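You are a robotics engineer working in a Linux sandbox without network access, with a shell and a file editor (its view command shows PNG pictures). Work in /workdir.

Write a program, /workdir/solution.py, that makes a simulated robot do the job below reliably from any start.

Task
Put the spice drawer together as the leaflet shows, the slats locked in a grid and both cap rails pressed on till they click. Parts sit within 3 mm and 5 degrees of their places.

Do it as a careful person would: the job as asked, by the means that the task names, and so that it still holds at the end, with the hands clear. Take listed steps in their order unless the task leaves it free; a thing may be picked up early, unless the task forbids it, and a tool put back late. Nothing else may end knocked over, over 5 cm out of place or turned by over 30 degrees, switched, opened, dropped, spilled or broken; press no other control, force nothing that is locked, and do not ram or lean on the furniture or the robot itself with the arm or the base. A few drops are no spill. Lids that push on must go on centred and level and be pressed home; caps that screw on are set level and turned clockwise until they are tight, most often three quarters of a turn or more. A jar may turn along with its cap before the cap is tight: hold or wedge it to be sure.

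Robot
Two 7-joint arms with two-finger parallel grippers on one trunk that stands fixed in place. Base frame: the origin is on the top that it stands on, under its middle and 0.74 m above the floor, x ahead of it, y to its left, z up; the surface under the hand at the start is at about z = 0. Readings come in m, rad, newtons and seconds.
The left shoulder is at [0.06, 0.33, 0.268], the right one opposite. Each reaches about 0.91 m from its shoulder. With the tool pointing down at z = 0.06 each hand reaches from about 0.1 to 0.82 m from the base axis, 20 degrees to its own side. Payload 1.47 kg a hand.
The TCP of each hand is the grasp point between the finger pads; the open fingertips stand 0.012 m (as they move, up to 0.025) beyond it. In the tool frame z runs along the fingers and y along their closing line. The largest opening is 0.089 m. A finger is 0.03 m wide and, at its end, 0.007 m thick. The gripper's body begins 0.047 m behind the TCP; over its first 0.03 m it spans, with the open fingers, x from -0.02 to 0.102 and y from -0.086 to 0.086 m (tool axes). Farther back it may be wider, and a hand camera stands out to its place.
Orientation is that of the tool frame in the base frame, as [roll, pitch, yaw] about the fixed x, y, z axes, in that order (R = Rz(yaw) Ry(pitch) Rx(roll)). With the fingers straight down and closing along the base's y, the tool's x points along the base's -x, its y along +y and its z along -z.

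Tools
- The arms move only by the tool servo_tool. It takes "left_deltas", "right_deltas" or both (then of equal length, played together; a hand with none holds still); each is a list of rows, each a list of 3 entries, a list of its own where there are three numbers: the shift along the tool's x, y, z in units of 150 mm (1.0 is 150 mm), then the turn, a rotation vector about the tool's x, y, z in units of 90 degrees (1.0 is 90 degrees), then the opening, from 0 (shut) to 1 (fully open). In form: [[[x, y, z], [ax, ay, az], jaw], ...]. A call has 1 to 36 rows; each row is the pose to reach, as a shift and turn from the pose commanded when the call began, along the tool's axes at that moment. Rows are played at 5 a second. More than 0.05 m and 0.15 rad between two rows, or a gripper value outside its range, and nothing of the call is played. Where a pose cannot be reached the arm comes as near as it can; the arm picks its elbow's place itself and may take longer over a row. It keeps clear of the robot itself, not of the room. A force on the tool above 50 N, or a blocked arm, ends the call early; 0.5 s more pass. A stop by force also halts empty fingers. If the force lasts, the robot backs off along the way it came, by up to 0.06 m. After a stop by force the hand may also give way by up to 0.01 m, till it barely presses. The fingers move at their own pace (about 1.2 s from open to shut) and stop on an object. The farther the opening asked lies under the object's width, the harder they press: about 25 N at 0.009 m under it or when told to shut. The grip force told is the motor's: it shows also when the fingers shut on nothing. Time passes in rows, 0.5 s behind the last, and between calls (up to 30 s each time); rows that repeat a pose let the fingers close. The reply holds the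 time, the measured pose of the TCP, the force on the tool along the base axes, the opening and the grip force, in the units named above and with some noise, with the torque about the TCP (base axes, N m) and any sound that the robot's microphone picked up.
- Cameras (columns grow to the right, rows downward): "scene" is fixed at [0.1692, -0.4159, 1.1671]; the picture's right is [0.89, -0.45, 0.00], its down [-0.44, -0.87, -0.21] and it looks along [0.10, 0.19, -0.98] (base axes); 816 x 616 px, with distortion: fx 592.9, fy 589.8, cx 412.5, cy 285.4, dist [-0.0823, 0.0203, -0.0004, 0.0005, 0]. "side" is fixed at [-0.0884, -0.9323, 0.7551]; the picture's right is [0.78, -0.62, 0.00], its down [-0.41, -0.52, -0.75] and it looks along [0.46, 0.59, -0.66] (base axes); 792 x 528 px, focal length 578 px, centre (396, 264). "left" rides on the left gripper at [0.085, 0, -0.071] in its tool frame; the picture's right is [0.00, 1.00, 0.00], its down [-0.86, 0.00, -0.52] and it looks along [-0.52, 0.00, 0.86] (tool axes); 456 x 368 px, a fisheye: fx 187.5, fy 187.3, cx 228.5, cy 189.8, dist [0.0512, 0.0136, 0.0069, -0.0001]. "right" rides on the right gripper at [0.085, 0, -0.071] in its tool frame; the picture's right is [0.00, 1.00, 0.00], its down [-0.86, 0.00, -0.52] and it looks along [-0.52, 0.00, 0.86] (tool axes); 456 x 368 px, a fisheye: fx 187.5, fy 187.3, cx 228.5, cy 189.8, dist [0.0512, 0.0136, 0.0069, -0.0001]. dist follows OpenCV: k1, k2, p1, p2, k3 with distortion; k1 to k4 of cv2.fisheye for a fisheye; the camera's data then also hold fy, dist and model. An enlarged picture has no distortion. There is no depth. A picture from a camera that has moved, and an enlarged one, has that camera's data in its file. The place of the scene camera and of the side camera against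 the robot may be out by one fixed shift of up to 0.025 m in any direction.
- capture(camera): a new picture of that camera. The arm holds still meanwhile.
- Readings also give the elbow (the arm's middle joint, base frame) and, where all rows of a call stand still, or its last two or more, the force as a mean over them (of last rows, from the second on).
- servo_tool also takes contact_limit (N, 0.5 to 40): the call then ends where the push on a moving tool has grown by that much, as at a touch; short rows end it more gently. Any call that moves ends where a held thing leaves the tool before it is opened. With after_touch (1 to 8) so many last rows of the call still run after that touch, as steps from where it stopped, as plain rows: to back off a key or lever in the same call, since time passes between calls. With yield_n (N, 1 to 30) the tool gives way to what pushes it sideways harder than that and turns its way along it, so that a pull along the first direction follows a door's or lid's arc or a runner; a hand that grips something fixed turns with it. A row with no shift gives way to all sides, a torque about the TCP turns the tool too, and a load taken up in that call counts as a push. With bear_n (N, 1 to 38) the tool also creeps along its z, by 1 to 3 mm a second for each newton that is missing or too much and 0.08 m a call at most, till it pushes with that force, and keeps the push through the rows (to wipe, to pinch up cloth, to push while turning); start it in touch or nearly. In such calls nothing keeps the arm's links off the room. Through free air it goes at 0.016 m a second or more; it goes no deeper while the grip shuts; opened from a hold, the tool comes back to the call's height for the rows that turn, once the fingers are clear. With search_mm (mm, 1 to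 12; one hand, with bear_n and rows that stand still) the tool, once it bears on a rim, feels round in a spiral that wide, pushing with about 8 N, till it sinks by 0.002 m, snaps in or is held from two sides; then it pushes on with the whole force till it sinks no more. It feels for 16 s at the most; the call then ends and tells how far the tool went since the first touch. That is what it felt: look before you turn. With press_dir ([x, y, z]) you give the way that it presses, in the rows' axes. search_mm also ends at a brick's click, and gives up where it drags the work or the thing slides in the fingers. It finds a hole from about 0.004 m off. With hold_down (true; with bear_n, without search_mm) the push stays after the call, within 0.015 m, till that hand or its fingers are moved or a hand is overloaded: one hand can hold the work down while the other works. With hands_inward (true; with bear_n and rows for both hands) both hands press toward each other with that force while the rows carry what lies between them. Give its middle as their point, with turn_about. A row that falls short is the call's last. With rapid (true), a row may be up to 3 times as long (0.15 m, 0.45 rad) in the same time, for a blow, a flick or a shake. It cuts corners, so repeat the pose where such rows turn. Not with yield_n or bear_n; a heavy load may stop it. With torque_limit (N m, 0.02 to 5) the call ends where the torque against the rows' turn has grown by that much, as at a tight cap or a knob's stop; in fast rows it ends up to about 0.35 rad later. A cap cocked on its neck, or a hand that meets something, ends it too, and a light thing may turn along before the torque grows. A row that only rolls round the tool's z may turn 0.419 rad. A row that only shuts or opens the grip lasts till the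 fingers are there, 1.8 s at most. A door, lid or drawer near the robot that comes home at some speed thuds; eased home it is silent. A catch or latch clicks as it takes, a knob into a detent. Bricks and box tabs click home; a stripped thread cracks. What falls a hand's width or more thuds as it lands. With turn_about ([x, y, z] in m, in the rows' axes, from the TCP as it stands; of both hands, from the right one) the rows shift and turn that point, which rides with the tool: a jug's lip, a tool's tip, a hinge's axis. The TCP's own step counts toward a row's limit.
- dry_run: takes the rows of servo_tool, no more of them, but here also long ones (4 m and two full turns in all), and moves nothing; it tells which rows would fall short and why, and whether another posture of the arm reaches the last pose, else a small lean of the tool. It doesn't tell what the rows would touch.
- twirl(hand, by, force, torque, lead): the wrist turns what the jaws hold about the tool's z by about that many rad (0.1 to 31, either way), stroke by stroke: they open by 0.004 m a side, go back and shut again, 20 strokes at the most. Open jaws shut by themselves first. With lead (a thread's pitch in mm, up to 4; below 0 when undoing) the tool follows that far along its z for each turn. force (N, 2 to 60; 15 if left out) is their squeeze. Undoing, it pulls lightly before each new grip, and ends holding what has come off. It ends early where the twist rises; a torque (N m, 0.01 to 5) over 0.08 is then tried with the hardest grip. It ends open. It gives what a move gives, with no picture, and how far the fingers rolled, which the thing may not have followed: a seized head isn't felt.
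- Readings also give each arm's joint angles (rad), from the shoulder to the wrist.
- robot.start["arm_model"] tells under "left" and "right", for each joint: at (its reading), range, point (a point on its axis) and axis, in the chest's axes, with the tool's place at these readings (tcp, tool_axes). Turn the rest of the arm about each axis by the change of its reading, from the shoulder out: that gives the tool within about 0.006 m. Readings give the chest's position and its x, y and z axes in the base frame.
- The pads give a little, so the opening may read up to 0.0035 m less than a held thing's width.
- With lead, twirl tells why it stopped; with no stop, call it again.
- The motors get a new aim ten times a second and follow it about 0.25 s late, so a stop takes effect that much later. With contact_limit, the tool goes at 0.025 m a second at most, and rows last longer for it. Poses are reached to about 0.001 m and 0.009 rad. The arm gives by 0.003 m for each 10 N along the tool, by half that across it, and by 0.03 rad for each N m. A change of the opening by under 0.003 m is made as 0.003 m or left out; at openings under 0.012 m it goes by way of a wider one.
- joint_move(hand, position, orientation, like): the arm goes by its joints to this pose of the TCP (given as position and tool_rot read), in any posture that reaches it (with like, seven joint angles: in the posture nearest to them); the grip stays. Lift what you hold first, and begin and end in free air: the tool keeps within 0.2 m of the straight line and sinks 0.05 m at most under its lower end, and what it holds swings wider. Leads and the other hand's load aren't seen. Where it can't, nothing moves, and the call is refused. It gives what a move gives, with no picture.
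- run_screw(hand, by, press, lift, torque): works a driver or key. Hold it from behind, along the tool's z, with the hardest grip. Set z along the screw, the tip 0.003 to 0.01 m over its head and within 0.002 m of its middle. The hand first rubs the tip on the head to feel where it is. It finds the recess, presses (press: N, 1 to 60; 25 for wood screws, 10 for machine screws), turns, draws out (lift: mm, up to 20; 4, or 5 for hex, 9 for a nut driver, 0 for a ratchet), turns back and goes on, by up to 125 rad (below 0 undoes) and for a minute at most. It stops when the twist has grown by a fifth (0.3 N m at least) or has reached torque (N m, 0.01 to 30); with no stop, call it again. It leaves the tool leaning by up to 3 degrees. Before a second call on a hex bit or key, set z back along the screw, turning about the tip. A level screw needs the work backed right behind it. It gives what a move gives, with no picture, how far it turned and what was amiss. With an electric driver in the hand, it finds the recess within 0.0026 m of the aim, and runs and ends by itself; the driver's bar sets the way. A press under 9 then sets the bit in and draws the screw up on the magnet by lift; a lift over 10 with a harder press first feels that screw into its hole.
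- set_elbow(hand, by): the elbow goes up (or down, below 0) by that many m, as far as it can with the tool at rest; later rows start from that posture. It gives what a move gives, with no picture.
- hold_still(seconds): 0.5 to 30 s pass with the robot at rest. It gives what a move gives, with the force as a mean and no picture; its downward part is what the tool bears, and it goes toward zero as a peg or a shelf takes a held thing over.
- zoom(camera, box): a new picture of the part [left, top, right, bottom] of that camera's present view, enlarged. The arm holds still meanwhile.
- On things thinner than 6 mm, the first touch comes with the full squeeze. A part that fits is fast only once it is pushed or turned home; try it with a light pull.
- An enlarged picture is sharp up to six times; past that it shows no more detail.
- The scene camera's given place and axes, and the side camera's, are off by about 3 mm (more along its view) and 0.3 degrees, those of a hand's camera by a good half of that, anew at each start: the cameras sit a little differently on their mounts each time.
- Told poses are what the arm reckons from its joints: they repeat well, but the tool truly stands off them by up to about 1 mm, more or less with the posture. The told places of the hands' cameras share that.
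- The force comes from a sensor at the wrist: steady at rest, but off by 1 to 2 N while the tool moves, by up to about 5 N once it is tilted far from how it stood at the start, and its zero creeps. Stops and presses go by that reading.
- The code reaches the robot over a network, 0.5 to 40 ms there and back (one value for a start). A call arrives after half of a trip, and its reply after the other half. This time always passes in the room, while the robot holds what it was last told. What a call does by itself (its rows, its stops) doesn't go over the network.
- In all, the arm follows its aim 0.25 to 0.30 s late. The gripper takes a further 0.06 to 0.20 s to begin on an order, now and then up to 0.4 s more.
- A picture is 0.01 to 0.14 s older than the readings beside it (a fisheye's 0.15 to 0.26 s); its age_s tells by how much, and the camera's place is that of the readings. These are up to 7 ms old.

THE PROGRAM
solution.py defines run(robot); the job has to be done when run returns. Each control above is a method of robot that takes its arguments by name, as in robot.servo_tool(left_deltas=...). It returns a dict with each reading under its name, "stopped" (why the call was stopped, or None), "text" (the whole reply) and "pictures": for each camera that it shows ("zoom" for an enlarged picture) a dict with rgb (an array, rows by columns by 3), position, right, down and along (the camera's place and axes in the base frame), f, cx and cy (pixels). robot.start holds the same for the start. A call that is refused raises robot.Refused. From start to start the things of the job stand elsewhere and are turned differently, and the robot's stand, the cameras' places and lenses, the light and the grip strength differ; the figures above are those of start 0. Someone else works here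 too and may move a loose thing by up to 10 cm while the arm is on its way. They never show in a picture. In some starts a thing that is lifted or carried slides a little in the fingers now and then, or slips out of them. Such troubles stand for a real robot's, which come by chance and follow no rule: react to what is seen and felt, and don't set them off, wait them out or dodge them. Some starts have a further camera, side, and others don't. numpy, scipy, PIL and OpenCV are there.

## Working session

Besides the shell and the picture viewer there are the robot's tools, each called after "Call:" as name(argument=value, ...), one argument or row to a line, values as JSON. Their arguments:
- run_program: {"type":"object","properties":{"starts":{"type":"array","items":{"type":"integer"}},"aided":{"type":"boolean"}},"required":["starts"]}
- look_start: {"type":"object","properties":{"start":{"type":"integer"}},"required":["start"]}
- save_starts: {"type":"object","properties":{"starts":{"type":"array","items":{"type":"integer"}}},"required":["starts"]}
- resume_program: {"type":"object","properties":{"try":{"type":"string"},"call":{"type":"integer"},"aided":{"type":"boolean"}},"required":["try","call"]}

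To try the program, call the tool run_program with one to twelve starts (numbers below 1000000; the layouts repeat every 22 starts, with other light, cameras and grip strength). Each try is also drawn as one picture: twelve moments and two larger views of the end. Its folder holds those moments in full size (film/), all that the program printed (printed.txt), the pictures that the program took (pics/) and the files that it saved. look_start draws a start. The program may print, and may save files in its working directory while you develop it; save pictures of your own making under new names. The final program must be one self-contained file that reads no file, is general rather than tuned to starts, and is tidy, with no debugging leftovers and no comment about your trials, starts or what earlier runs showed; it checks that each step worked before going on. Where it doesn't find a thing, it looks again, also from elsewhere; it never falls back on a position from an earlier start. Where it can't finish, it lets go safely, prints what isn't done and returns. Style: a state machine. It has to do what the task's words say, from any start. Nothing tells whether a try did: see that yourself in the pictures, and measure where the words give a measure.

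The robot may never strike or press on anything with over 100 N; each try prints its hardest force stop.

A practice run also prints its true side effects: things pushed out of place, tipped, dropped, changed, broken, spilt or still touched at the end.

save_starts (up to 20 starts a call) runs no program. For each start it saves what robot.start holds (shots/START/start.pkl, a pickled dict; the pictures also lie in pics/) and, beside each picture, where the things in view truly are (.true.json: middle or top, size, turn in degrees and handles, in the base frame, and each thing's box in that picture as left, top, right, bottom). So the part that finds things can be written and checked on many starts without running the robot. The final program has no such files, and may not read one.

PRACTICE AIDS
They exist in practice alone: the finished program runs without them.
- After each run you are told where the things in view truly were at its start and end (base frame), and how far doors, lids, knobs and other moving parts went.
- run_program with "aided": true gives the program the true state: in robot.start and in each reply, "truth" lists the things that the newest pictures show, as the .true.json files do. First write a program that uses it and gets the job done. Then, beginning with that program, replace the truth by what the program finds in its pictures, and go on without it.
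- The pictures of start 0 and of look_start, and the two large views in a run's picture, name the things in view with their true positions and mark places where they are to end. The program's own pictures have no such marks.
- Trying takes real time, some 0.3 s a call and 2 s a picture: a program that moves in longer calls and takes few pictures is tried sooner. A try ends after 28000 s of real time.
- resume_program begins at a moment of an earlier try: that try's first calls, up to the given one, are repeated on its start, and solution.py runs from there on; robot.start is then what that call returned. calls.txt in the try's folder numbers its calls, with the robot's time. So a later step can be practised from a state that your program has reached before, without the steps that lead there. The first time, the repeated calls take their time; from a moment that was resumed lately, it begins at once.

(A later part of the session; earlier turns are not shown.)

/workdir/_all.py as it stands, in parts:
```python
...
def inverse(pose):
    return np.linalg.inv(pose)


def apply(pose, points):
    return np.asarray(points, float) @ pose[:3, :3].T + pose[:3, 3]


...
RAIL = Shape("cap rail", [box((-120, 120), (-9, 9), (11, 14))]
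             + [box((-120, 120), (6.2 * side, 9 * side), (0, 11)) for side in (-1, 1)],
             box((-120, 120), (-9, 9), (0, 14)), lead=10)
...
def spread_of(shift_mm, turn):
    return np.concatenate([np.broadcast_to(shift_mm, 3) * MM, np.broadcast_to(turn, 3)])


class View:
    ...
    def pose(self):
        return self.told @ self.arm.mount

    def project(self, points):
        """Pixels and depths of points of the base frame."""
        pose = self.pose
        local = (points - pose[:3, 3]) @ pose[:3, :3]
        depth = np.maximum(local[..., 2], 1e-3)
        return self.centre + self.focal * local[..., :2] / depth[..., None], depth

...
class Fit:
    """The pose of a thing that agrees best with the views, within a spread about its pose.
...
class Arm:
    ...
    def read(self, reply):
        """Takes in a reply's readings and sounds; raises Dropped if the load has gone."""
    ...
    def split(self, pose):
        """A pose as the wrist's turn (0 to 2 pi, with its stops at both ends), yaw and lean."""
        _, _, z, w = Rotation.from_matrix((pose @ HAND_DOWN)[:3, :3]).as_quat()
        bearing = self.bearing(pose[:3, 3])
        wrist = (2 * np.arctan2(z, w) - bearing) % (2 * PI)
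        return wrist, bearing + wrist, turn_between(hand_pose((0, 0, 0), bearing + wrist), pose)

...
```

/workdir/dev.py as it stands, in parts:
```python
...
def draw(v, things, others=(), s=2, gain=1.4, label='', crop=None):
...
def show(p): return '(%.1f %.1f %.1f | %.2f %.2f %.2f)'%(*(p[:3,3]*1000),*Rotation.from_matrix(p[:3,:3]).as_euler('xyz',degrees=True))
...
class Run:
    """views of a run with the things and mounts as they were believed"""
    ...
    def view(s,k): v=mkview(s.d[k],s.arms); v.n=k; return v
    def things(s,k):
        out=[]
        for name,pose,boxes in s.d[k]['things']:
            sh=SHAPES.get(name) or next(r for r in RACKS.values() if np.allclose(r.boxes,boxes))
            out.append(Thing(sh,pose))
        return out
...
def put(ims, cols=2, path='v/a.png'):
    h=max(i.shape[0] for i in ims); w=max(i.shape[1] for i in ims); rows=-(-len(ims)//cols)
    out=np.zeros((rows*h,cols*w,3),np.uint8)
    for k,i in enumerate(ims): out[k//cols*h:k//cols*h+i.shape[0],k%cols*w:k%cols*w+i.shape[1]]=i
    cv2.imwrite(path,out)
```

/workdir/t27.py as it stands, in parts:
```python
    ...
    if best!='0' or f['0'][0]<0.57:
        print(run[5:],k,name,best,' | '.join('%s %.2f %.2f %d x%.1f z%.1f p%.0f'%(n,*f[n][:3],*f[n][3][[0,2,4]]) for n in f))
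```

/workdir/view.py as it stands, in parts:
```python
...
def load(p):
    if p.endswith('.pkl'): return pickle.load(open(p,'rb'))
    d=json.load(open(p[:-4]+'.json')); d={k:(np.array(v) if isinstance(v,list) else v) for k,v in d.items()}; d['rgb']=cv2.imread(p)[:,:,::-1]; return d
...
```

```bash
cd /workdir; cat > t29.py <<'E'
from dev import *
R=Run('runs/046_start47')
ims=[]
for k in (146,148,150,156,162):
    v=R.view(k); T=R.things(k); d=R.d[k]; hold=d['held'][1]
    part=min((t for t in T if t.shape is RAIL), key=lambda t: -t.pose[2,3]); others=[t for t in T if t is not part]
    print(k, show(part.pose))
    for sh,tip in (((0.7,0.7,4),0.015),((1.5,1.5,8),0.08),((1.5,1.5,1),0.08),((4,1.5,1),0.08)):
        f=Fit(part,[v],others,spread_of(sh,(0.004,tip,0.004)),pivot=inverse(hold)[:3,3])
        print('   ',show(f.pose),'%.2f %.2f %d'%(f.support,f.end_support,f.seen), np.sqrt(np.diag(f.cov))*1000)
    ims.append(draw(v,[part],others,s=1,label=str(k)))
put(ims[:4],2)
E
python t29.py; for r in 037_start3 042_start38; do echo == $r; grep -n "" runs/$r/log.txt | grep -A60 "PICK \[the .* cap rail" | grep -v "fit frame" | cut -c1-170 | head -90; done
```

```text
146 (313.9 -68.2 117.5 | 0.09 0.08 -0.11)
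    (313.6 -66.8 115.3 | 0.12 -0.07 -0.30) 0.61 0.96 69 [ 0.4132  0.2032  1.6733  3.9893 13.0944  2.7973]
    (319.7 -67.4 110.0 | 0.07 -9.80 0.07) 0.81 0.24 85 [ 0.5066  0.1357  1.0299  3.9975 16.9936  1.9029]
    (313.4 -66.5 116.5 | 0.10 -2.61 -0.19) 0.76 0.96 68 [ 0.5068  0.1816  0.9107  3.9974 21.2078  2.5262]
    (313.4 -66.5 116.3 | 0.10 -3.20 -0.17) 0.78 0.99 68 [ 0.5049  0.1816  0.9158  3.9974 21.1969  2.4883]
148 (313.6 -68.0 117.5 | 0.24 -0.13 -0.19)
    (313.2 -67.5 118.5 | 0.25 -0.30 -0.34) 0.64 0.93 64 [ 0.4085  0.2042  1.5641  3.9856 13.0519  2.9092]
    (313.3 -67.4 118.0 | 0.24 -2.98 -0.27) 0.79 0.95 66 [ 0.6198  0.2323  2.0672  3.9966 29.8966  2.9691]
    (313.6 -67.5 116.4 | 0.24 -3.81 -0.21) 0.76 0.95 69 [ 0.5172  0.1834  0.9041  3.9966 21.0889  2.5203]
    (313.7 -67.5 116.1 | 0.24 -4.32 -0.21) 0.78 0.92 73 [ 0.5009  0.181   0.904   3.9966 21.0132  2.4673]
150 (313.6 -68.1 117.6 | 0.14 0.05 -0.29)
    (313.6 -68.0 119.2 | 0.14 -0.16 -0.47) 0.78 0.99 62 [ 0.3638  0.1911  1.4048  3.9905 13.0045  2.6612]
    (314.5 -68.7 112.5 | 0.14 -2.85 -0.31) 0.76 0.99 72 [ 0.5433  0.2255  2.0241  3.9978 30.308   3.0023]
    (313.9 -68.2 117.1 | 0.14 -1.58 -0.42) 0.76 0.99 64 [ 0.5081  0.1848  0.9143  3.9977 21.3763  2.5639]
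    (313.9 -68.2 117.0 | 0.14 -1.75 -0.42) 0.76 0.99 64 [ 0.5311  0.185   0.9167  3.9977 22.1209  2.5723]
156 (313.1 -68.3 117.0 | 0.14 -0.21 -0.15)
    (313.5 -68.2 115.7 | 0.14 -0.40 -0.27) 0.83 0.87 62 [ 0.3432  0.1918  1.3506  3.9948 13.2275  2.6494]
    (313.7 -68.0 114.5 | 0.14 1.32 -0.10) 0.77 0.90 62 [ 0.5736  0.23    2.1794  3.9987 32.3462  3.0691]
    (314.1 -68.1 116.6 | 0.14 -0.54 -0.27) 0.82 0.97 62 [ 0.4683  0.1798  0.8975  3.9987 21.3603  2.6456]
    (314.2 -68.1 116.8 | 0.14 -0.20 -0.28) 0.83 0.98 61 [ 0.4989  0.1826  0.9011  3.9987 22.0339  2.6922]
162 (313.7 -68.1 117.4 | 0.25 -0.29 -0.04)
    (313.9 -68.7 115.6 | 0.24 -0.16 0.07) 0.81 0.97 67 [ 0.3596  0.1871  1.3806  3.9918 13.0501  2.5937]
    (313.4 -68.2 120.9 | 0.25 1.58 -0.05) 0.81 0.99 61 [ 0.6264  0.2382  2.1635  3.9979 30.5413  3.0192]
    (313.8 -68.5 117.8 | 0.25 1.26 -0.00) 0.83 0.99 64 [ 0.5741  0.1808  0.9107  3.9979 21.7288  2.6225]
    (313.8 -68.5 117.9 | 0.25 1.56 -0.02) 0.83 0.99 64 [ 0.6271  0.18    0.9115  3.9979 22.9481  2.6401]
== 037_start3
458:PICK [the right cap rail] call 712 t=1448 cpu=189
459:    grasp right q 0 along 10 open 42 w 18.0 (10.0 0.0 26.8 | 180.00 0.00 -0.00)
460:ALIGN [the right cap rail] call 718 t=1457 cpu=189
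461:    FORCED DROP 1 20 (439.0 -561.7 48.4 | 0.21 -0.04 -4.01)
462:    ** Dropped ['(280.3 559.8 329.5 | -179.79 0.11 -0.17)', '(449.4 -562.8 130.8 | -179.79 -0.29 -4.01)']
463:SEARCH [the right cap rail] call 720 t=1460 cpu=189
465:    fit leaflet v149-155 (511.4 -166.2 4.0 | -30.18 0.28 -88.35) step [ 1.3 -0.1 -0.8 -7.9  2.2  7.1] sup 0.83 end 0.74 n 756 ev 362
466:    fit cap rail v149-155 (233.0 267.6 0.3 | -0.00 -0.12 -178.33) step [ 0. -0.  0.  0.  0.  0.] sup 0.00 end 0.00 n 0 ev -0
467:    fit cap rail v149-155 (314.1 -317.8 79.7 | 4.55 -0.03 0.08) step [-0.3  1.7  0.7 79.4 -0.5  1. ] sup 0.30 end 0.63 n 941 ev -44
468:    fit cap rail v149-155 (436.8 -561.7 -0.1 | 1.30 0.06 -3.63) step [-0.1 -0.  -0.2 22.8  1.8  4. ] sup 0.77 end 0.73 n 1343 ev 564
469:    fit cap rail v149-155 (436.9 -554.5 5.5 | 80.38 0.03 -3.70) step [  -0.3   -0.3   -0.5 -190.7   -1.3    0.5] sup 0.66 end 0.61 n 1571 ev 493
470:    fit cap rail v149-155 (437.6 -562.0 14.9 | -178.58 0.10 -3.67) step [ 0.9 -0.1 -1.   2.  -0.8  0.7] sup 0.46 end 0.29 n 2612 ev 281
471:    fit cap rail v149-155 (436.3 -570.5 5.3 | -84.02 -0.09 -3.54) step [ 0.   0.8 -1.7 81.7 -1.7 -2.5] sup 0.57 end 0.71 n 1748 ev 392
472:    fit cap rail v149-155 (436.8 -562.0 -0.0 | 0.00 0.07 -3.62) step [0.  0.  0.1 0.  0.2 0.2] sup 0.77 end 0.73 n 1343 ev 559
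473:      misfit [277.9 -78.7]
474:LOCATE [the right cap rail] call 740 t=1492 cpu=199
475:    fit cap rail v156-156 (436.5 -561.8 0.3 | 0.00 0.09 -3.71) step [-0.2  0.2  0.2 -0.   0.3 -1.6] sup 0.90 end 0.50 n 128 ev 70
476:PICK [the right cap rail] call 743 t=1510 cpu=199
477:    grasp right q 0 along 10 open 42 w 18.0 (10.0 0.0 26.8 | 180.00 0.00 -0.00)
478:ALIGN [the right cap rail] call 749 t=1520 cpu=199
480:    fit cap rail v157-157 (314.8 -291.7 119.2 | -0.02 0.01 0.16) step [ 0.   0.1 -1.1  0.1  2.5  2.8] sup 0.84 end 0.99 n 74 ev 37
481:INSERT [the right cap rail] call 752 t=1525 cpu=199
482:      feel False (314.8 -319.2 113.0 | -0.02 0.01 0.05) [ 0.1   0.9  -0.3  -0.14  0.01 -0.02]
483:      feel False (314.9 -319.6 106.7 | -0.02 0.01 0.05) [ 0.1   0.6  -0.6  -0.1   0.01 -0.01]
484:      feel False (315.1 -319.4 99.8 | -0.02 0.01 0.05) [ 0.1   0.6  -0.3  -0.11  0.02 -0.01]
485:      feel False (314.6 -318.9 92.4 | -0.02 0.01 0.05) [-0.1   0.5  -0.1  -0.08 -0.02 -0.02]
486:      feel False (314.9 -318.8 85.5 | -0.02 0.01 0.05) [ 0.3   0.4   0.   -0.06  0.05 -0.01]
487:      feel True (314.9 -319.1 80.0 | -0.02 0.01 0.05) [-0.5   0.3   0.8  -0.11  0.02 -0.02]
488:PRESS [the right cap rail] call 763 t=1540 cpu=199
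489:      feel True (315.6 -318.9 118.8 | 179.98 -0.11 -0.11) [ 0.1   0.5   1.1  -0.13  0.06 -0.02]
490:    ! right heard: snap
491:VERIFY [the right cap rail] call 773 t=1553 cpu=199
492:    fit cap rail v159-160 (314.8 -319.0 78.1 | 1.01 -0.00 0.27) step [-0.1  0.2 -0.9 17.6 -0.   2.8] sup 0.85 end 0.86 n 387 ev 194
493:    fit cap rail v159-160 (314.8 -319.2 78.2 | 0.13 0.01 0.25) step [-0.   0.2 -0.8  2.2  0.1  2.4] sup 0.80 end 0.85 n 388 ev 174
494:CHOOSE [the left cap rail] call 778 t=1560 cpu=199
495:LOCATE [the left cap rail] call 778 t=1560 cpu=199
496:    fit cap rail v161-161 (233.0 268.8 0.4 | -0.00 -0.12 -178.40) step [-0.  -1.2  0.1  0.  -0.  -1.3] sup 0.94 end 0.60 n 130 ev 77
497:PICK [the left cap rail] call 783 t=1574 cpu=200
498:    grasp left q 0 along -35 open 30 w 18.0 (-35.0 0.0 26.8 | 180.00 0.00 180.00)
499:ALIGN [the left cap rail] call 789 t=1583 cpu=200
500:    FORCED DROP 6 22 (232.6 270.3 118.2 | -0.32 -0.12 -178.51)
501:    ** Dropped ['(310.2 217.1 144.0 | -179.62 0.17 0.97)', '(279.6 -560.1 329.9 | -179.91 0.00 0.00)']
502:SEARCH [the left cap rail] call 791 t=1587 cpu=200
504:    fit leaflet v162-168 (514.3 -165.3 2.6 | -29.38 -0.27 -88.72) step [-0.1  1.1 -0.4  6.  -3.  -3.3] sup 0.94 end 0.92 n 235 ev 139
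505:    fit cap rail v162-168 (318.3 -42.1 75.3 | 5.02 0.12 0.16) step [ 1.7  0.6 -3.8 87.6  2.3  2.7] sup 0.55 end 0.32 n 347 ev 69
506:    fit cap rail v162-168 (428.8 -40.9 73.7 | 5.74 1.09 0.39) step [-0.4  0.7 -1.4 12.5 17.1  2.5] sup 0.33 end 0.07 n 252 ev -4
507:    fit cap rail v162-168 (317.6 -35.1 81.7 | 93.75 0.13 0.18) step [ -0.7  -1.   -0.5 -22.2   0.3  -0.2] sup 0.40 end 0.41 n 566 ev 29
508:    fit cap rail v162-168 (318.3 -43.0 89.1 | -176.30 0.19 0.17) step [  0.   -0.1   0.2 -23.1  -1.2  -0.1] sup 0.59 end 0.35 n 514 ev 123
509:    fit cap rail v162-168 (317.8 -48.7 80.9 | -88.86 0.16 0.17) step [ -0.5   1.3   0.9 -67.8  -0.2   0.7] sup 0.55 end 0.37 n 350 ev 70
510:    fit cap rail v162-168 (231.6 275.0 4.6 | 4.81 -0.08 -178.42) step [ 1.2 -8.   4.3 84.   0.7 -1.7] sup 0.49 end 0.16 n 1353 ev 188
511:    fit cap rail v162-168 (248.1 275.3 4.5 | 5.85 -0.05 -178.45) step [-0.2  0.  -0.1 18.2  0.5 -0.5] sup 0.54 end 0.69 n 1353 ev 261
512:    fit cap rail v162-168 (248.3 271.0 10.0 | 95.30 0.08 -178.39) step [-0.  -1.9  2.2 -9.6  0.8 -2.3] sup 0.78 end 0.90 n 1930 ev 824
513:    fit cap rail v162-168 (248.6 278.2 20.2 | -170.24 -0.09 -178.56) step [-0.5  0.7 -1.9 68.1  1.   1.8] sup 0.47 end 0.33 n 2627 ev 328
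514:    fit cap rail v162-168 (247.9 284.9 8.8 | -84.73 0.02 -178.42) step [ -0.1   1.8  -2.1 -10.2  -0.3   1.2] sup 0.85 end 0.73 n 1583 ev 786
515:    fit cap rail v162-168 (247.8 285.4 8.9 | -89.97 0.11 -178.44) step [0.1 0.5 0.4 0.5 0.2 1.5] sup 0.76 end 0.77 n 1693 ev 695
516:      misfit [318.9 -88.1]
517:LOCATE [the left cap rail] call 811 t=1620 cpu=210
518:    fit cap rail v169-169 (247.8 285.2 8.1 | -84.30 0.05 -178.41) step [ 0.1  0.8 -0.4  7.5 -0.1  0.5] sup 0.86 end 0.68 n 199 ev 101
519:PICK [the left cap rail] call 814 t=1638 cpu=211
520:    grasp left q 1 along -70 open 38 w 13.2 (-70.0 -19.5 7.0 | 90.00 0.00 -180.00)
521:HAND_OVER [the left cap rail] call 820 t=1648 cpu=211
522:    fit cap rail v170-170 (297.5 1.4 246.2 | -45.20 2.71 -177.15) step [ 1.3  4.6 -2.3 -0.9 -5.5 70.6] sup 0.57 end 0.50 n 119 ev 26
523:    grasp right q 0 along -10 open 42 w 18.0 (-10.0 0.0 19.3 | 180.00 0.00 180.00)
524:ALIGN [the left cap rail] call 838 t=1690 cpu=213
526:    fit cap rail v171-171 (315.2 -71.0 118.3 | -0.09 -0.34 -179.97) step [ 0.6 -0.2 -1.4 -0.  -5.5  2.5] sup 0.84 end 0.85 n 69 ev 34
527:INSERT [the left cap rail] call 841 t=1693 cpu=213
528:      feel False (314.6 -43.1 112.5 | -0.09 -0.34 -179.97) [ 0.    0.5  -0.8  -0.07  0.01 -0.02]
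529:      feel False (315.2 -44.0 106.5 | -0.09 -0.34 -179.97) [-0.4   0.5  -0.8  -0.08 -0.05 -0.02]
530:      feel False (315.4 -43.6 98.8 | -0.09 -0.34 -179.97) [ 0.1   0.5  -0.4  -0.08  0.02 -0.02]
531:      feel False (315.0 -42.9 91.8 | -0.09 -0.34 -179.97) [-0.1   0.4  -0.4  -0.06 -0.01 -0.02]
532:      feel False (315.3 -42.7 85.9 | -0.03 -0.16 -179.97) [ 0.5   0.7   1.   -0.09  0.15 -0.03]
533:      feel True (315.3 -42.4 85.4 | -0.09 0.07 -179.97) [-0.5   0.3   1.1  -0.1  -0.17 -0.06]
534:      feel True (315.9 -41.8 85.2 | -0.09 0.07 -179.97) [-0.3   0.1   2.   -0.13 -0.02 -0.05]
535:      feel True (316.3 -41.2 85.3 | -0.09 -0.05 -179.97) [-0.3   0.3   0.6  -0.06 -0.09 -0.03]
536:PRESS [the left cap rail] call 854 t=1710 cpu=213
537:      feel True (316.1 -41.5 122.2 | -179.91 -0.29 -0.11) [-0.2   0.7  -0.6  -0.11 -0.02 -0.02]
538:      feel True (246.7 -41.1 132.8 | -179.68 0.06 -0.11) [ 1.1   0.5   1.4  -0.06 -0.01 -0.02]
539:    short right 3 (246.8 -41.2 132.4 | -179.22 -0.23 -0.11) of (243.4 -46.1 117.8 | 180.00 0.00 -0.02) q [0.836, -0.293, 0.161, 2.641, 0.073, 0.778, 0.941] 
540:    short right 6 (245.3 -44.2 142.3 | -179.39 -0.29 -0.11) of (247.1 -40.9 152.2 | -178.71 -0.57 -0.11) q [0.833, -0.326, 0.162, 2.635, 0.073, 0.819, 0.939] 
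541:    ** Blocked ['(280.3 560.0 329.7 | -179.91 -0.11 -0.17)', '(245.3 -44.2 142.3 | -179.39 -0.29 -0.11)']
542:RECOVER [the left cap rail] call 884 t=1747 cpu=213
543:SEARCH [the left cap rail] call 886 t=1750 cpu=213
545:    fit leaflet v173-179 (513.8 -165.3 2.3 | -29.16 0.11 -88.51) step [ 0.3  0.2 -0.7  9.8  1.   3.2] sup 0.92 end 0.90 n 777 ev 441
546:    fit cap rail v173-179 (314.9 -45.4 76.1 | 1.99 0.13 0.02) step [ 0.1 -2.5 -2.9 34.8  2.2 -1.5] sup 0.47 end 0.40 n 1319 ev 154
547:    fit cap rail v173-179 (434.6 -45.9 76.4 | 1.15 -0.29 -0.27) step [  2.5  -0.4   0.5 -14.7  -7.4  -4.8] sup 0.31 end 0.16 n 1265 ev -55
548:    fit cap rail v173-179 (315.3 -35.8 81.3 | 96.94 0.07 0.07) step [ 0.4 -2.7 -2.8 86.3  1.   0.9] sup 0.60 end 0.58 n 1907 ev 482
549:    fit cap rail v173-179 (313.8 -44.9 85.4 | -176.34 0.22 -0.00) step [-1.2 -1.   4.7 29.1 -1.5  0.5] sup 0.45 end 0.29 n 1752 ev 173
550:    fit cap rail v173-179 (315.5 -49.7 79.3 | -84.14 0.09 0.06) step [ 0.5  3.2  2.8 67.5 -0.7 -0.7] sup 0.56 end 0.44 n 1547 ev 324
551:    fit cap rail v173-179 (232.5 264.5 -2.2 | -1.91 -1.84 -178.65) step [  0.5   3.4  -2.5 -33.4 -29.9  -6.1] sup 0.09 end 0.10 n 916 ev -242
552:    fit cap rail v173-179 (314.5 -41.9 78.5 | 7.57 -1.04 179.88) step [  0.5  -2.3  -0.6 132.1 -18.4  -1.9] sup 0.46 end 0.47 n 1346 ev 145
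== 042_start38
428:PICK [the right cap rail] call 439 t=901 cpu=130
429:    grasp right q 0 along 10 open 24 w 18.1 (10.0 0.0 24.3 | 180.00 0.00 -0.00)
430:ALIGN [the right cap rail] call 446 t=912 cpu=131
432:    fit cap rail v101-101 (314.7 -290.3 113.4 | -0.08 0.75 -0.18) step [-0.5  0.6 -6.5  0.2 12.3 -0.2] sup 0.89 end 0.92 n 79 ev 42
433:    fit cap rail v101-101 (314.9 -290.3 127.3 | 179.93 0.80 -0.20) step [-0.  -0.   0.1  0.1 -0.9  0.4] sup 0.31 end 0.09 n 255 ev -9
434:INSERT [the right cap rail] call 449 t=917 cpu=131
435:      feel False (315.0 -317.9 113.1 | -0.08 0.12 -0.12) [-0.1   0.   -1.2   0.   -0.02 -0.02]
436:      feel False (314.9 -318.2 105.9 | -0.08 0.12 -0.12) [-0.1   0.   -1.1   0.   -0.02 -0.02]
437:      feel False (314.8 -318.5 99.2 | -0.08 0.12 -0.12) [-0.1  -0.3  -1.2   0.02 -0.02 -0.02]
438:      feel False (315.1 -318.2 92.3 | -0.08 0.00 -0.12) [ 0.2  -0.1  -1.1   0.    0.02 -0.01]
439:      feel False (315.1 -318.1 85.3 | -0.08 0.06 0.39) [ 0.1  -0.2  -1.1   0.03  0.   -0.02]
440:      feel False (314.8 -317.8 78.1 | -0.08 0.12 0.22) [ 0.5   0.7  -0.7   0.07  0.07 -0.14]
441:      feel True (315.3 -317.7 75.2 | -0.08 0.12 0.22) [ 0.2  -0.3   0.1   0.04 -0.01 -0.02]
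442:PRESS [the right cap rail] call 461 t=933 cpu=131
443:      feel True (316.3 -318.1 118.9 | -179.91 0.11 0.17) [-0.2   0.1   0.3   0.01  0.   -0.02]
444:    ! right heard: snap
445:VERIFY [the right cap rail] call 472 t=948 cpu=131
446:    fit cap rail v103-104 (314.8 -318.4 78.6 | 0.74 -0.14 0.27) step [-0.1 -0.2 -0.4 12.8 -2.4  3.7] sup 0.81 end 0.73 n 388 ev 180
447:    fit cap rail v103-104 (314.8 -318.5 78.7 | 0.09 -0.05 0.24) step [-0.1 -0.2 -0.3  1.6 -0.9  3.2] sup 0.79 end 0.67 n 388 ev 172
448:CHOOSE [the left cap rail] call 477 t=955 cpu=131
449:LOCATE [the left cap rail] call 477 t=955 cpu=131
450:    fit cap rail v105-105 (333.1 249.2 -0.5 | -0.00 0.19 176.64) step [-0.   0.5 -0.7 -0.   1.3 -0.6] sup 0.87 end 0.63 n 144 ev 75
451:PICK [the left cap rail] call 482 t=969 cpu=132
452:    ! left stopped in row 6 (left hand): the held thing left the tool; the commanded pose is now the measured one
453:    ** Dropped ['(426.7 242.3 57.1 | -179.98 0.11 -3.61)', '(280.3 -560.1 329.9 | 179.98 0.00 0.11)']
454:    grasp left q 0 along -95 open 42 w 0.0 (-95.0 0.0 26.8 | 180.00 0.00 180.00)
455:SEARCH [the left cap rail] call 488 t=978 cpu=132
457:    fit cap rail v106-112 (315.3 -44.8 74.0 | 3.51 0.21 0.11) step [ 0.5 -3.3 -5.  61.2  3.6  1.3] sup 0.45 end 0.80 n 577 ev 60
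458:    fit cap rail v106-112 (435.6 -45.2 73.2 | 3.32 -0.08 0.26) step [ 0.2 -0.6 -0.3 -3.1 -4.9  2.8] sup 0.30 end 0.06 n 632 ev -29
459:    fit cap rail v106-112 (315.4 -35.8 80.0 | 94.72 0.10 0.01) step [ 0.1 -1.8 -2.4 21.1 -1.6  1.9] sup 0.33 end 0.78 n 939 ev -23
460:    fit cap rail v106-112 (315.4 -46.0 87.2 | -173.79 0.14 0.12) step [ 0.1  0.1  0.8 47.2  1.1 -0.2] sup 0.47 end 0.82 n 664 ev 77
461:    fit cap rail v106-112 (315.4 -50.4 78.1 | -85.56 0.16 0.02) step [ 0.1  2.5  1.6 16.4  1.6 -0.9] sup 0.49 end 0.81 n 531 ev 73
462:    fit cap rail v106-112 (333.8 247.4 0.9 | 5.79 -0.40 177.19) step [ -0.9   1.5   0.6 101.2  -8.6   9.6] sup 0.69 end 0.66 n 1292 ev 443
463:    fit cap rail v106-112 (333.6 242.6 6.9 | 99.72 -0.20 177.08) step [-0.  -2.   1.6 68.6 -2.5 -3.3] sup 0.48 end 0.69 n 1943 ev 259
464:    fit cap rail v106-112 (335.0 249.2 15.9 | -172.68 -0.44 177.03) step [-1.   0.1 -1.1 26.7  1.   2.8] sup 0.42 end 0.35 n 2625 ev 178
465:    fit cap rail v106-112 (334.0 256.5 4.6 | -79.66 -0.25 177.08) step [ 0.3  1.8 -1.7 79.2  2.3  2.4] sup 0.64 end 0.66 n 1613 ev 472
466:    fit cap rail v106-112 (333.9 248.5 0.9 | 0.01 -0.58 177.32) step [-0.   0.3  0.1  0.1 -3.   2.2] sup 0.66 end 0.63 n 1309 ev 400
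467:      misfit [296.7 -76.6]
468:LOCATE [the left cap rail] call 508 t=1012 cpu=142
469:    fit cap rail v113-113 (333.7 248.5 0.7 | 0.01 -0.56 176.98) step [ 0.1  0.1 -0.5  0.   0.3 -5.8] sup 0.79 end 0.49 n 144 ev 63
470:PICK [the left cap rail] call 511 t=1032 cpu=143
471:    grasp left q 0 along -95 open 42 w 18.1 (-95.0 0.0 26.8 | 180.00 0.00 180.00)
472:RESTAGE [the left cap rail] call 517 t=1042 cpu=143
473:LOCATE [the left cap rail] call 522 t=1050 cpu=144
474:    fit cap rail v114-114 (359.1 274.5 0.6 | -0.21 -0.26 177.30) step [ 1.   0.1  0.3 -0.   0.1  1.9] sup 0.91 end 0.53 n 128 ev 71
475:PICK [the left cap rail] call 525 t=1053 cpu=144
476:    ! left stopped in row 6 (left hand): the held thing left the tool; the commanded pose is now the measured one
477:    ** Dropped ['(368.3 274.0 56.9 | -179.79 0.17 -2.81)', '(280.1 -560.2 330.2 | 179.98 -0.11 0.11)']
478:    grasp left q 0 along -10 open 42 w 0.0 (-10.0 0.0 26.8 | 180.00 0.00 180.00)
479:SEARCH [the left cap rail] call 531 t=1063 cpu=144
481:    fit cap rail v115-121 (315.4 -45.0 73.9 | 3.73 0.25 -0.08) step [ 0.3 -3.8 -5.1 65.1  4.3 -2.3] sup 0.45 end 0.69 n 458 ev 45
482:    fit cap rail v115-121 (429.0 -45.8 72.2 | 3.02 0.34 -0.02) step [ -0.4  -0.6  -1.1 -12.3   1.7   0.8] sup 0.23 end 0.09 n 475 ev -57
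483:    fit cap rail v115-121 (315.8 -36.4 79.4 | 94.65 0.17 -0.15) step [ 0.3 -2.1 -2.  16.  -1.1  1.5] sup 0.34 end 0.86 n 723 ev -8
484:    fit cap rail v115-121 (315.6 -45.8 87.1 | -174.00 0.19 -0.11) step [ 0.1 -0.4  0.7 39.7  1.1  0.5] sup 0.38 end 0.72 n 422 ev 13
485:    fit cap rail v115-121 (315.5 -50.9 77.8 | -85.46 0.22 -0.18) step [ 0.1  2.6  1.4 14.1  1.7 -0.6] sup 0.50 end 0.73 n 424 ev 62
486:    fit cap rail v115-121 (331.4 253.7 3.0 | 11.32 0.09 178.93) step [  1.9  -5.3   2.7 197.5   3.4  39.4] sup 0.40 end 0.08 n 1348 ev 61
487:    fit cap rail v115-121 (351.5 253.0 2.8 | 13.63 -0.17 179.10) step [-0.8 -0.1 -0.3 40.4 -3.7  3.9] sup 0.41 end 0.12 n 1347 ev 75
488:    fit cap rail v115-121 (351.3 249.5 9.1 | 104.82 -0.30 179.20) step [ 0.1 -1.8  2.  20.7  2.1  1.8] sup 0.32 end 0.18 n 2041 ev -67
489:    fit cap rail v115-121 (351.9 257.1 15.8 | -164.11 -0.26 179.15) step [-0.3  0.6  0.4 39.5  1.2 -1.2] sup 0.32 end 0.10 n 2737 ev -95
490:    fit cap rail v115-121 (351.5 262.9 5.5 | -75.39 -0.28 179.13) step [ 0.1  2.  -2.  17.  -1.  -1.6] sup 0.51 end 0.10 n 1636 ev 270
491:    fit cap rail v115-121 (356.4 278.5 23.5 | 8.54 -2.04 178.30) step [  2.   -4.9  -6.8 153.  -29.5  21.5] sup 0.42 end 0.24 n 1288 ev 93
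492:    fit cap rail v115-121 (362.0 276.9 17.4 | 9.69 -5.01 177.69) step [  1.1   0.4  -6.1  19.4 -52.8  -2.2] sup 0.47 end 0.24 n 1287 ev 149
493:    fit cap rail v115-121 (362.1 266.8 21.7 | 104.84 -3.92 178.86) step [ -0.   -5.   -3.7  91.5  15.7 -22.9] sup 0.53 end 0.33 n 2038 ev 368
494:    fit cap rail v115-121 (362.6 278.7 27.5 | -171.44 -4.86 177.69) step [  0.3   0.2   3.7 -19.8  -2.5   0.5] sup 0.37 end 0.26 n 2615 ev 53
495:    fit cap rail v115-121 (362.6 286.7 20.4 | -77.33 -5.34 177.55) step [ 0.   2.  -2.1 51.8  1.3 -6.2] sup 0.45 end 0.22 n 1466 ev 148
496:    fit cap rail v115-121 (359.9 277.3 19.6 | -169.61 -0.08 178.81) step [  1.    1.   -2.6 132.2 -42.7   3.6] sup 0.43 end 0.43 n 2737 ev 230
497:    fit cap rail v115-121 (359.8 277.5 19.6 | -168.24 0.46 178.80) step [ 1.5 -0.  -0.  23.8 -9.3  1.9] sup 0.43 end 0.44 n 2734 ev 226
498:    fit cap rail v115-121 (359.2 283.5 5.1 | -79.49 0.00 178.84) step [ 0.8  6.2 -1.7  2.1 -0.4  1.6] sup 0.70 end 0.65 n 1636 ev 575
499:    fit cap rail v115-121 (359.2 274.1 2.5 | 6.52 -0.31 178.82) step [  0.6   0.6  -3.4 -67.6  -3.9   0.8] sup 0.68 end 0.54 n 1346 ev 444
500:    fit cap rail v115-121 (359.3 266.8 19.2 | 103.94 -0.26 179.06) step [ 0.4  4.3 -3.3 61.9  4.9  2.1] sup 0.54 end 0.26 n 2041 ev 392
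501:    fit cap rail v115-121 (359.4 284.5 4.6 | -89.98 -0.02 178.76) step [-0.1  1.6  0.7  0.4  1.5 -0.5] sup 0.59 end 0.66 n 1746 ev 425
502:      misfit [311.1 -86.5]
503:LOCATE [the left cap rail] call 551 t=1097 cpu=156
504:    fit cap rail v122-122 (359.7 283.4 9.0 | -80.15 0.00 178.77) step [ -0.5  -0.    0.1 -11.4   1.2  -0.2] sup 0.61 end 0.31 n 199 ev 51
505:PICK [the left cap rail] call 554 t=1117 cpu=157
506:    grasp left q 1 along -70 open 38 w 38.1 (-70.0 -19.5 7.0 | 90.00 0.00 -180.00)
507:LOCATE [the left cap rail] call 561 t=1128 cpu=157
508:    fit cap rail v123-123 (361.0 275.9 0.3 | -0.00 0.02 178.90) step [-1.4  2.1  0.2 -0.   0.4  2.3] sup 0.90 end 0.58 n 128 ev 70
509:PICK [the left cap rail] call 564 t=1130 cpu=157
510:    grasp left q 0 along -10 open 42 w 18.1 (-10.0 0.0 26.8 | 180.00 0.00 180.00)
511:ALIGN [the left cap rail] call 570 t=1140 cpu=157
513:    fit cap rail v124-124 (314.9 -70.0 119.5 | 0.09 -0.38 -179.93) step [-0.   0.1 -0.9  0.  -5.9  3.2] sup 0.70 end 0.03 n 69 ev 24
514:    fit cap rail v124-124 (315.1 -68.6 134.2 | -179.90 -0.27 179.95) step [-0.2  1.4 -0.7  0.2 -1.8  2.1] sup 0.28 end 0.33 n 237 ev -16
515:INSERT [the left cap rail] call 573 t=1145 cpu=157
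516:      feel False (312.9 -41.6 113.3 | -0.20 -0.03 -179.93) [ 0.1   0.4  -1.7  -0.05  0.03  0.01]
517:      feel False (313.0 -42.3 107.6 | -0.09 -0.78 -179.81) [ 0.6   1.7   1.6   0.04  0.49 -0.16]
518:ALIGN [the left cap rail] call 576 t=1150 cpu=157
520:    fit cap rail v126-126 (311.7 -69.3 113.4 | -0.16 -0.24 -179.75) step [ 0.8 -0.4 -6.7 -0.2 -3.6 -3.9] sup 0.79 end 0.98 n 77 ev 34
521:    fit cap rail v126-126 (311.7 -68.8 131.0 | 179.85 0.33 -179.79) step [  0.    0.6  -3.6   0.1 -10.    0.7] sup 0.27 end 0.02 n 240 ev -19
522:INSERT [the left cap rail] call 579 t=1152 cpu=158
```

View /workdir/v/a.png

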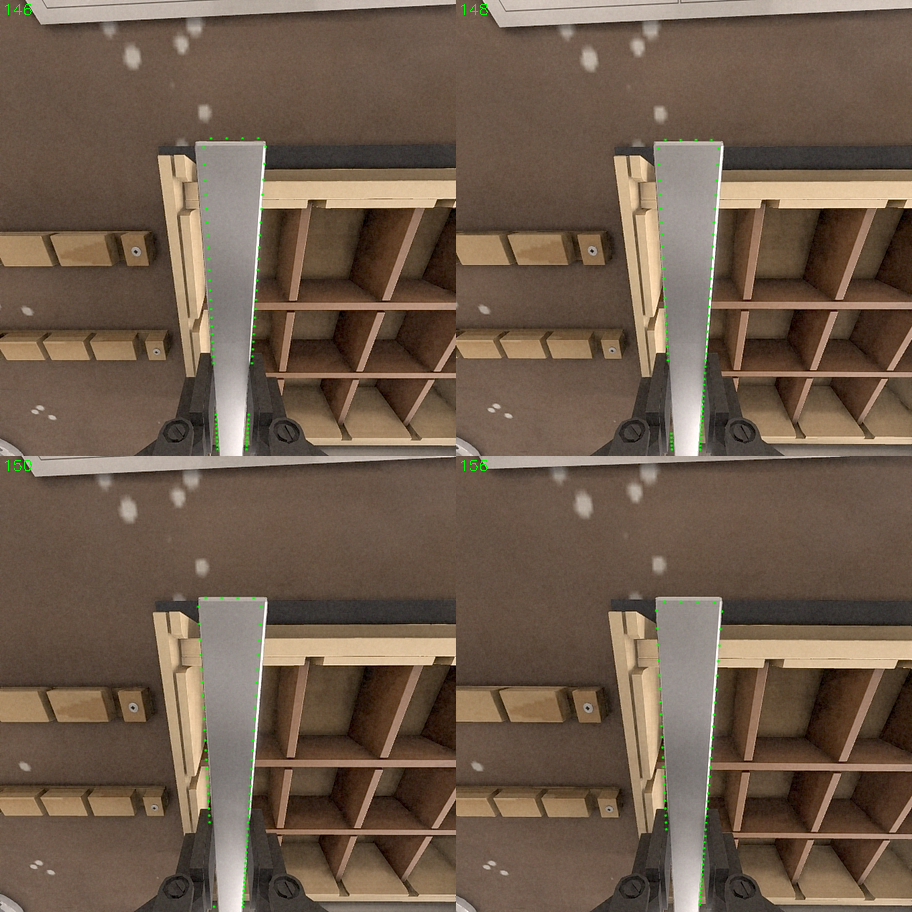

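```bash
cd /workdir; cat > t29.py <<'E'
from dev import *
R=Run('runs/046_start47')
ims=[]
for k in (147,163):
    v=R.view(k); T=R.things(k); d=R.d[k]; hold=d['held'][1]
    part=min((t for t in T if t.shape is RAIL), key=lambda t: -t.pose[2,3]); others=[t for t in T if t is not part]
    print(k, show(part.pose), v.size, v.focal)
    ims.append(draw(v,[part],others,s=2,label=str(k)))
    print(v.project(apply(part.pose,[(-0.12,0,0.014),(0.12,0,0.014),(-0.12,0,0.004)])))
put(ims[:4],2)
E
python t29.py
```

```text
147 (313.9 -68.2 117.5 | 0.09 0.08 -0.11) [456 456] 147.4
(array([[140.9878, 432.6874],
       [143.0224, 192.9835],
       [140.9379, 423.7927]]), array([0.1897, 0.0662, 0.1982]))
163 (313.7 -68.1 117.4 | 0.25 -0.29 -0.04) [456 456] 146.9
(array([[139.7935, 431.1574],
       [142.2155, 194.511 ],
       [139.8429, 422.287 ]]), array([0.1907, 0.064 , 0.1992]))
```

View /workdir/v/a.png

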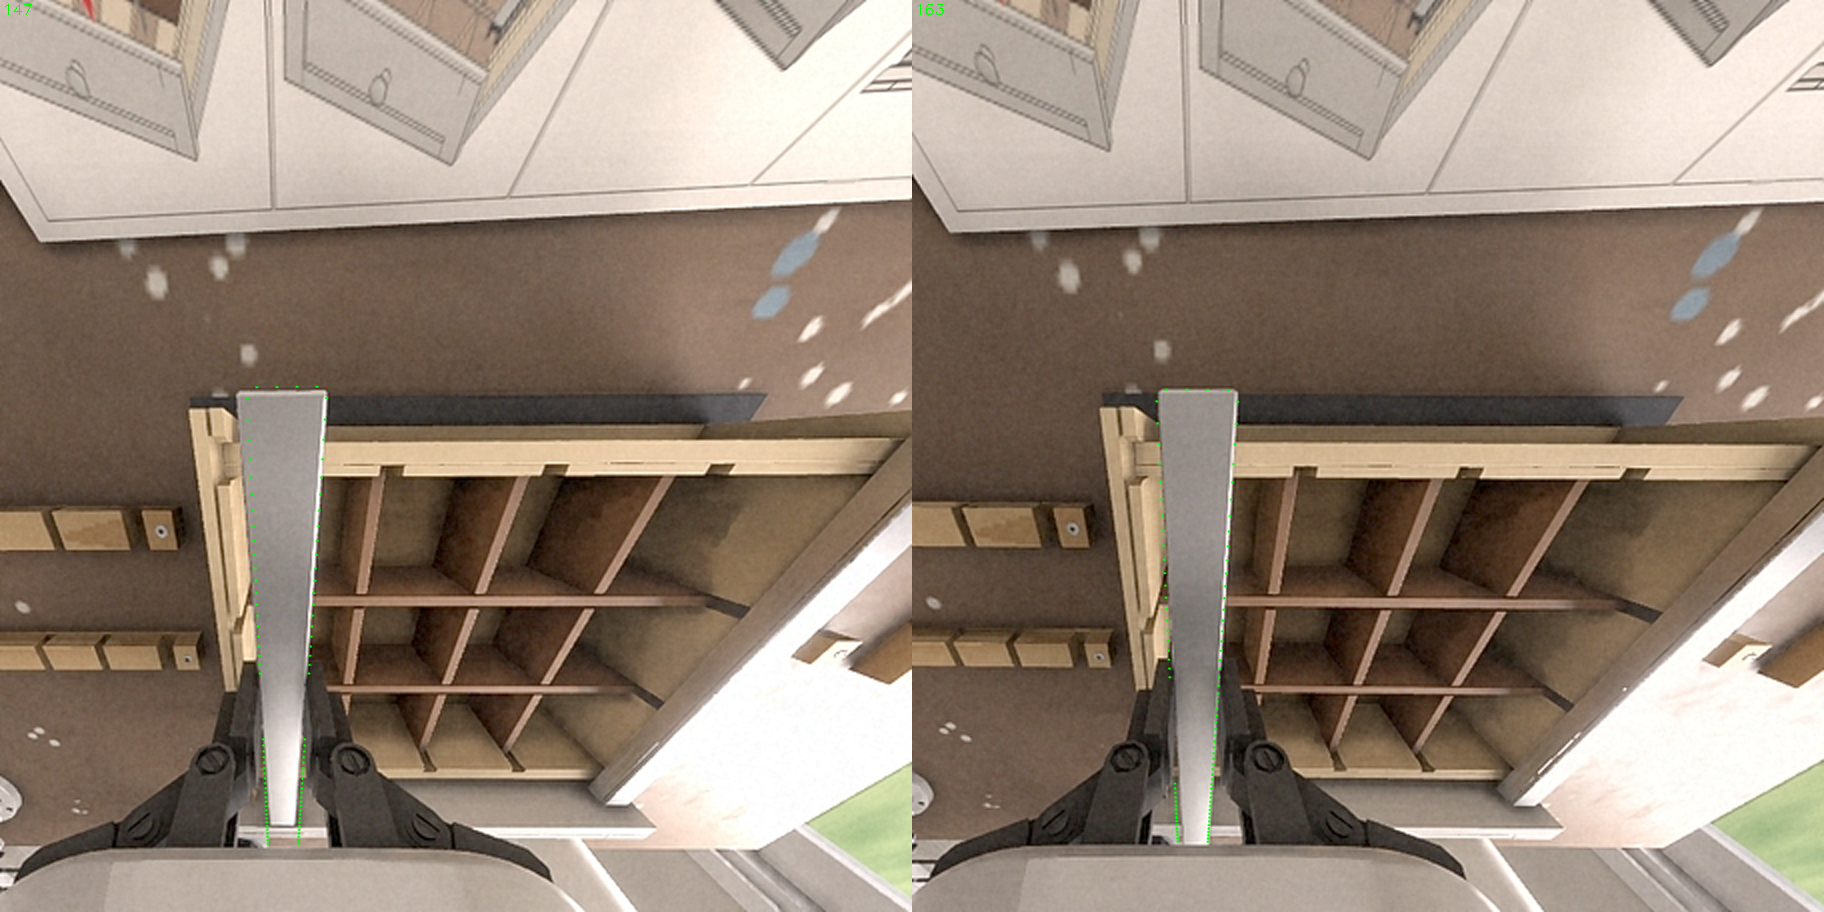

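```bash
cd /workdir; cat t26.py; echo ------; cat t28.py; ls -la aligns.pkl
```

```text
"""collects the first view of each ALIGN with its scene"""
from dev import *
out=[]
for path in sorted(glob.glob('runs/0[234]*/data.pkl')):
    run=os.path.dirname(path)
    if int(run[5:8])<24: continue
    try: d=pickle.load(open(path,'rb'))
    except Exception as e: print(run,e); continue
    k=0
    while k<len(d):
        if d[k]['tag']=='align' and d[k].get('held') and k+1<len(d) and d[k+1]['tag']=='align' and np.allclose(d[k]['told'],d[k+1]['told'],atol=1e-3):
            out.append((run,k,d[k])); k+=2
        else: k+=1
pickle.dump(out,open('aligns.pkl','wb')); print(len(out))
------
from t27 import *
class FA:
    def take(s,t,h): s.hold=h; t.pose=s.pose@h
class J:
    measure_hold=Job.measure_hold
    def things(s,p): return s.others
for run,k,d in A:
    v,part,others,pivot=scene(d); j=J(); j.part=part; j.others=others; j.caught=0; j.arm=FA(); j.arm.pose=d['gripper'][0]; j.arm.hold=inverse(j.arm.pose)@part.pose
    before=part.pose.copy(); pv=pose_of(pivot); j.measure_hold(v); s=step_between(before@pv,part.pose@pv)*1000
    if abs(s[2])>7.5 or abs(s[4])>30 or abs(s[0])>2: print(run[5:],k,part.shape.name,np.round(s,1))
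-rw-r--r-- 1 agent agent 190082756 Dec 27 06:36 aligns.pkl
```

```bash
cd /workdir; cat t27.py; cat > t30.py <<'E'
"""collects both views of each ALIGN of a rail, with the first insert's outcome"""
from dev import *
import re
out=[]
for path in sorted(glob.glob('runs/0[234]*/data.pkl')):
    run=os.path.dirname(path)
    if int(run[5:8])<24: continue
    try: d=pickle.load(open(path,'rb'))
    except Exception as e: print(run,e); continue
    L=open(run+'/log.txt').read().splitlines()
    k=0
    while k<len(d):
        if d[k]['tag']=='align' and d[k].get('held') and k+1<len(d) and d[k+1]['tag']=='align' and np.allclose(d[k]['told'],d[k+1]['told'],atol=1e-3):
            if d[k]['held'][0]=='cap rail':
                n=next((i for i,l in enumerate(L) if 'fit cap rail v%d-%d'%(k,k) in l),None); res=None
                if n is not None:
                    m=n
                    while not re.match('[A-Z]',L[m]): m+=1
                    if L[m].startswith('INSERT'):
                        m+=1; z=None
                        while not re.match('[A-Z]',L[m]):
                            if 'feel' in L[m]: z=float(re.findall(r'-?\d+\.\d+',L[m])[2]); ty=L[m].split('[')[1]
                            m+=1
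                        res=(L[m].split()[0],z,ty,L[n].split('step')[1])
                out.append((run,k,d[k],d[k+1],res))
            k+=2
        else: k+=1
pickle.dump(out,open('rails.pkl','wb')); print(len(out))
E
python t30.py
```

```text
from dev import *
A=pickle.load(open('aligns.pkl','rb'))
def scene(d):
    arm=FakeArm(d['arm']); arm.mount=d['mount']; v=mkview(d,{d['arm']:arm})
    T=[Thing(SHAPES.get(n) or next(r for r in RACKS.values() if np.allclose(r.boxes,b)),p) for n,p,b in d['things']]
    want=d['gripper'][0]@d['held'][1]
    part=min((t for t in T if t.shape.name==d['held'][0]),key=lambda t:distance(t.pose,want))
    return v,part,[t for t in T if t is not part],inverse(d['held'][1])[:3,3]
if __name__=='__main__':
  res=[]
  for run,k,d in A:
    v,part,others,pivot=scene(d); fits={}
    def F(dz,shift,tip): return Fit(Thing(part.shape,raised(part.pose,dz*MM)),[v],others,spread_of(shift,(0.004,tip,0.004)),pivot=pivot)
    fits['0']=F(0,(0.7,0.7,4),0.015); fits['d']=F(-12,(0.7,0.7,4),0.015); fits['t']=F(0,(1.5,1.5,8),0.08); fits['a']=F(0,(10,1,3),0.015)
    pv=pose_of(pivot)
    res.append((run,k,part.shape.name,{n:(f.support,f.end_support,f.seen,step_between(part.pose@pv,f.pose@pv)*1000) for n,f in fits.items()}))
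  pickle.dump(res,open('t27.pkl','wb'))
  for run,k,name,f in res:
    best=max(f,key=lambda n:f[n][0]-0.04*(n!='0')-0.04*(n in 'ta'))
    if best!='0' or f['0'][0]<0.57:
        print(run[5:],k,name,best,' | '.join('%s %.2f %.2f %d x%.1f z%.1f p%.0f'%(n,*f[n][:3],*f[n][3][[0,2,4]]) for n in f))Traceback (most recent call last):
  File "/workdir/t30.py", line 24, in <module>
    res=(L[m].split()[0],z,ty,L[n].split('step')[1])
                           ^^
NameError: name 'ty' is not defined
```

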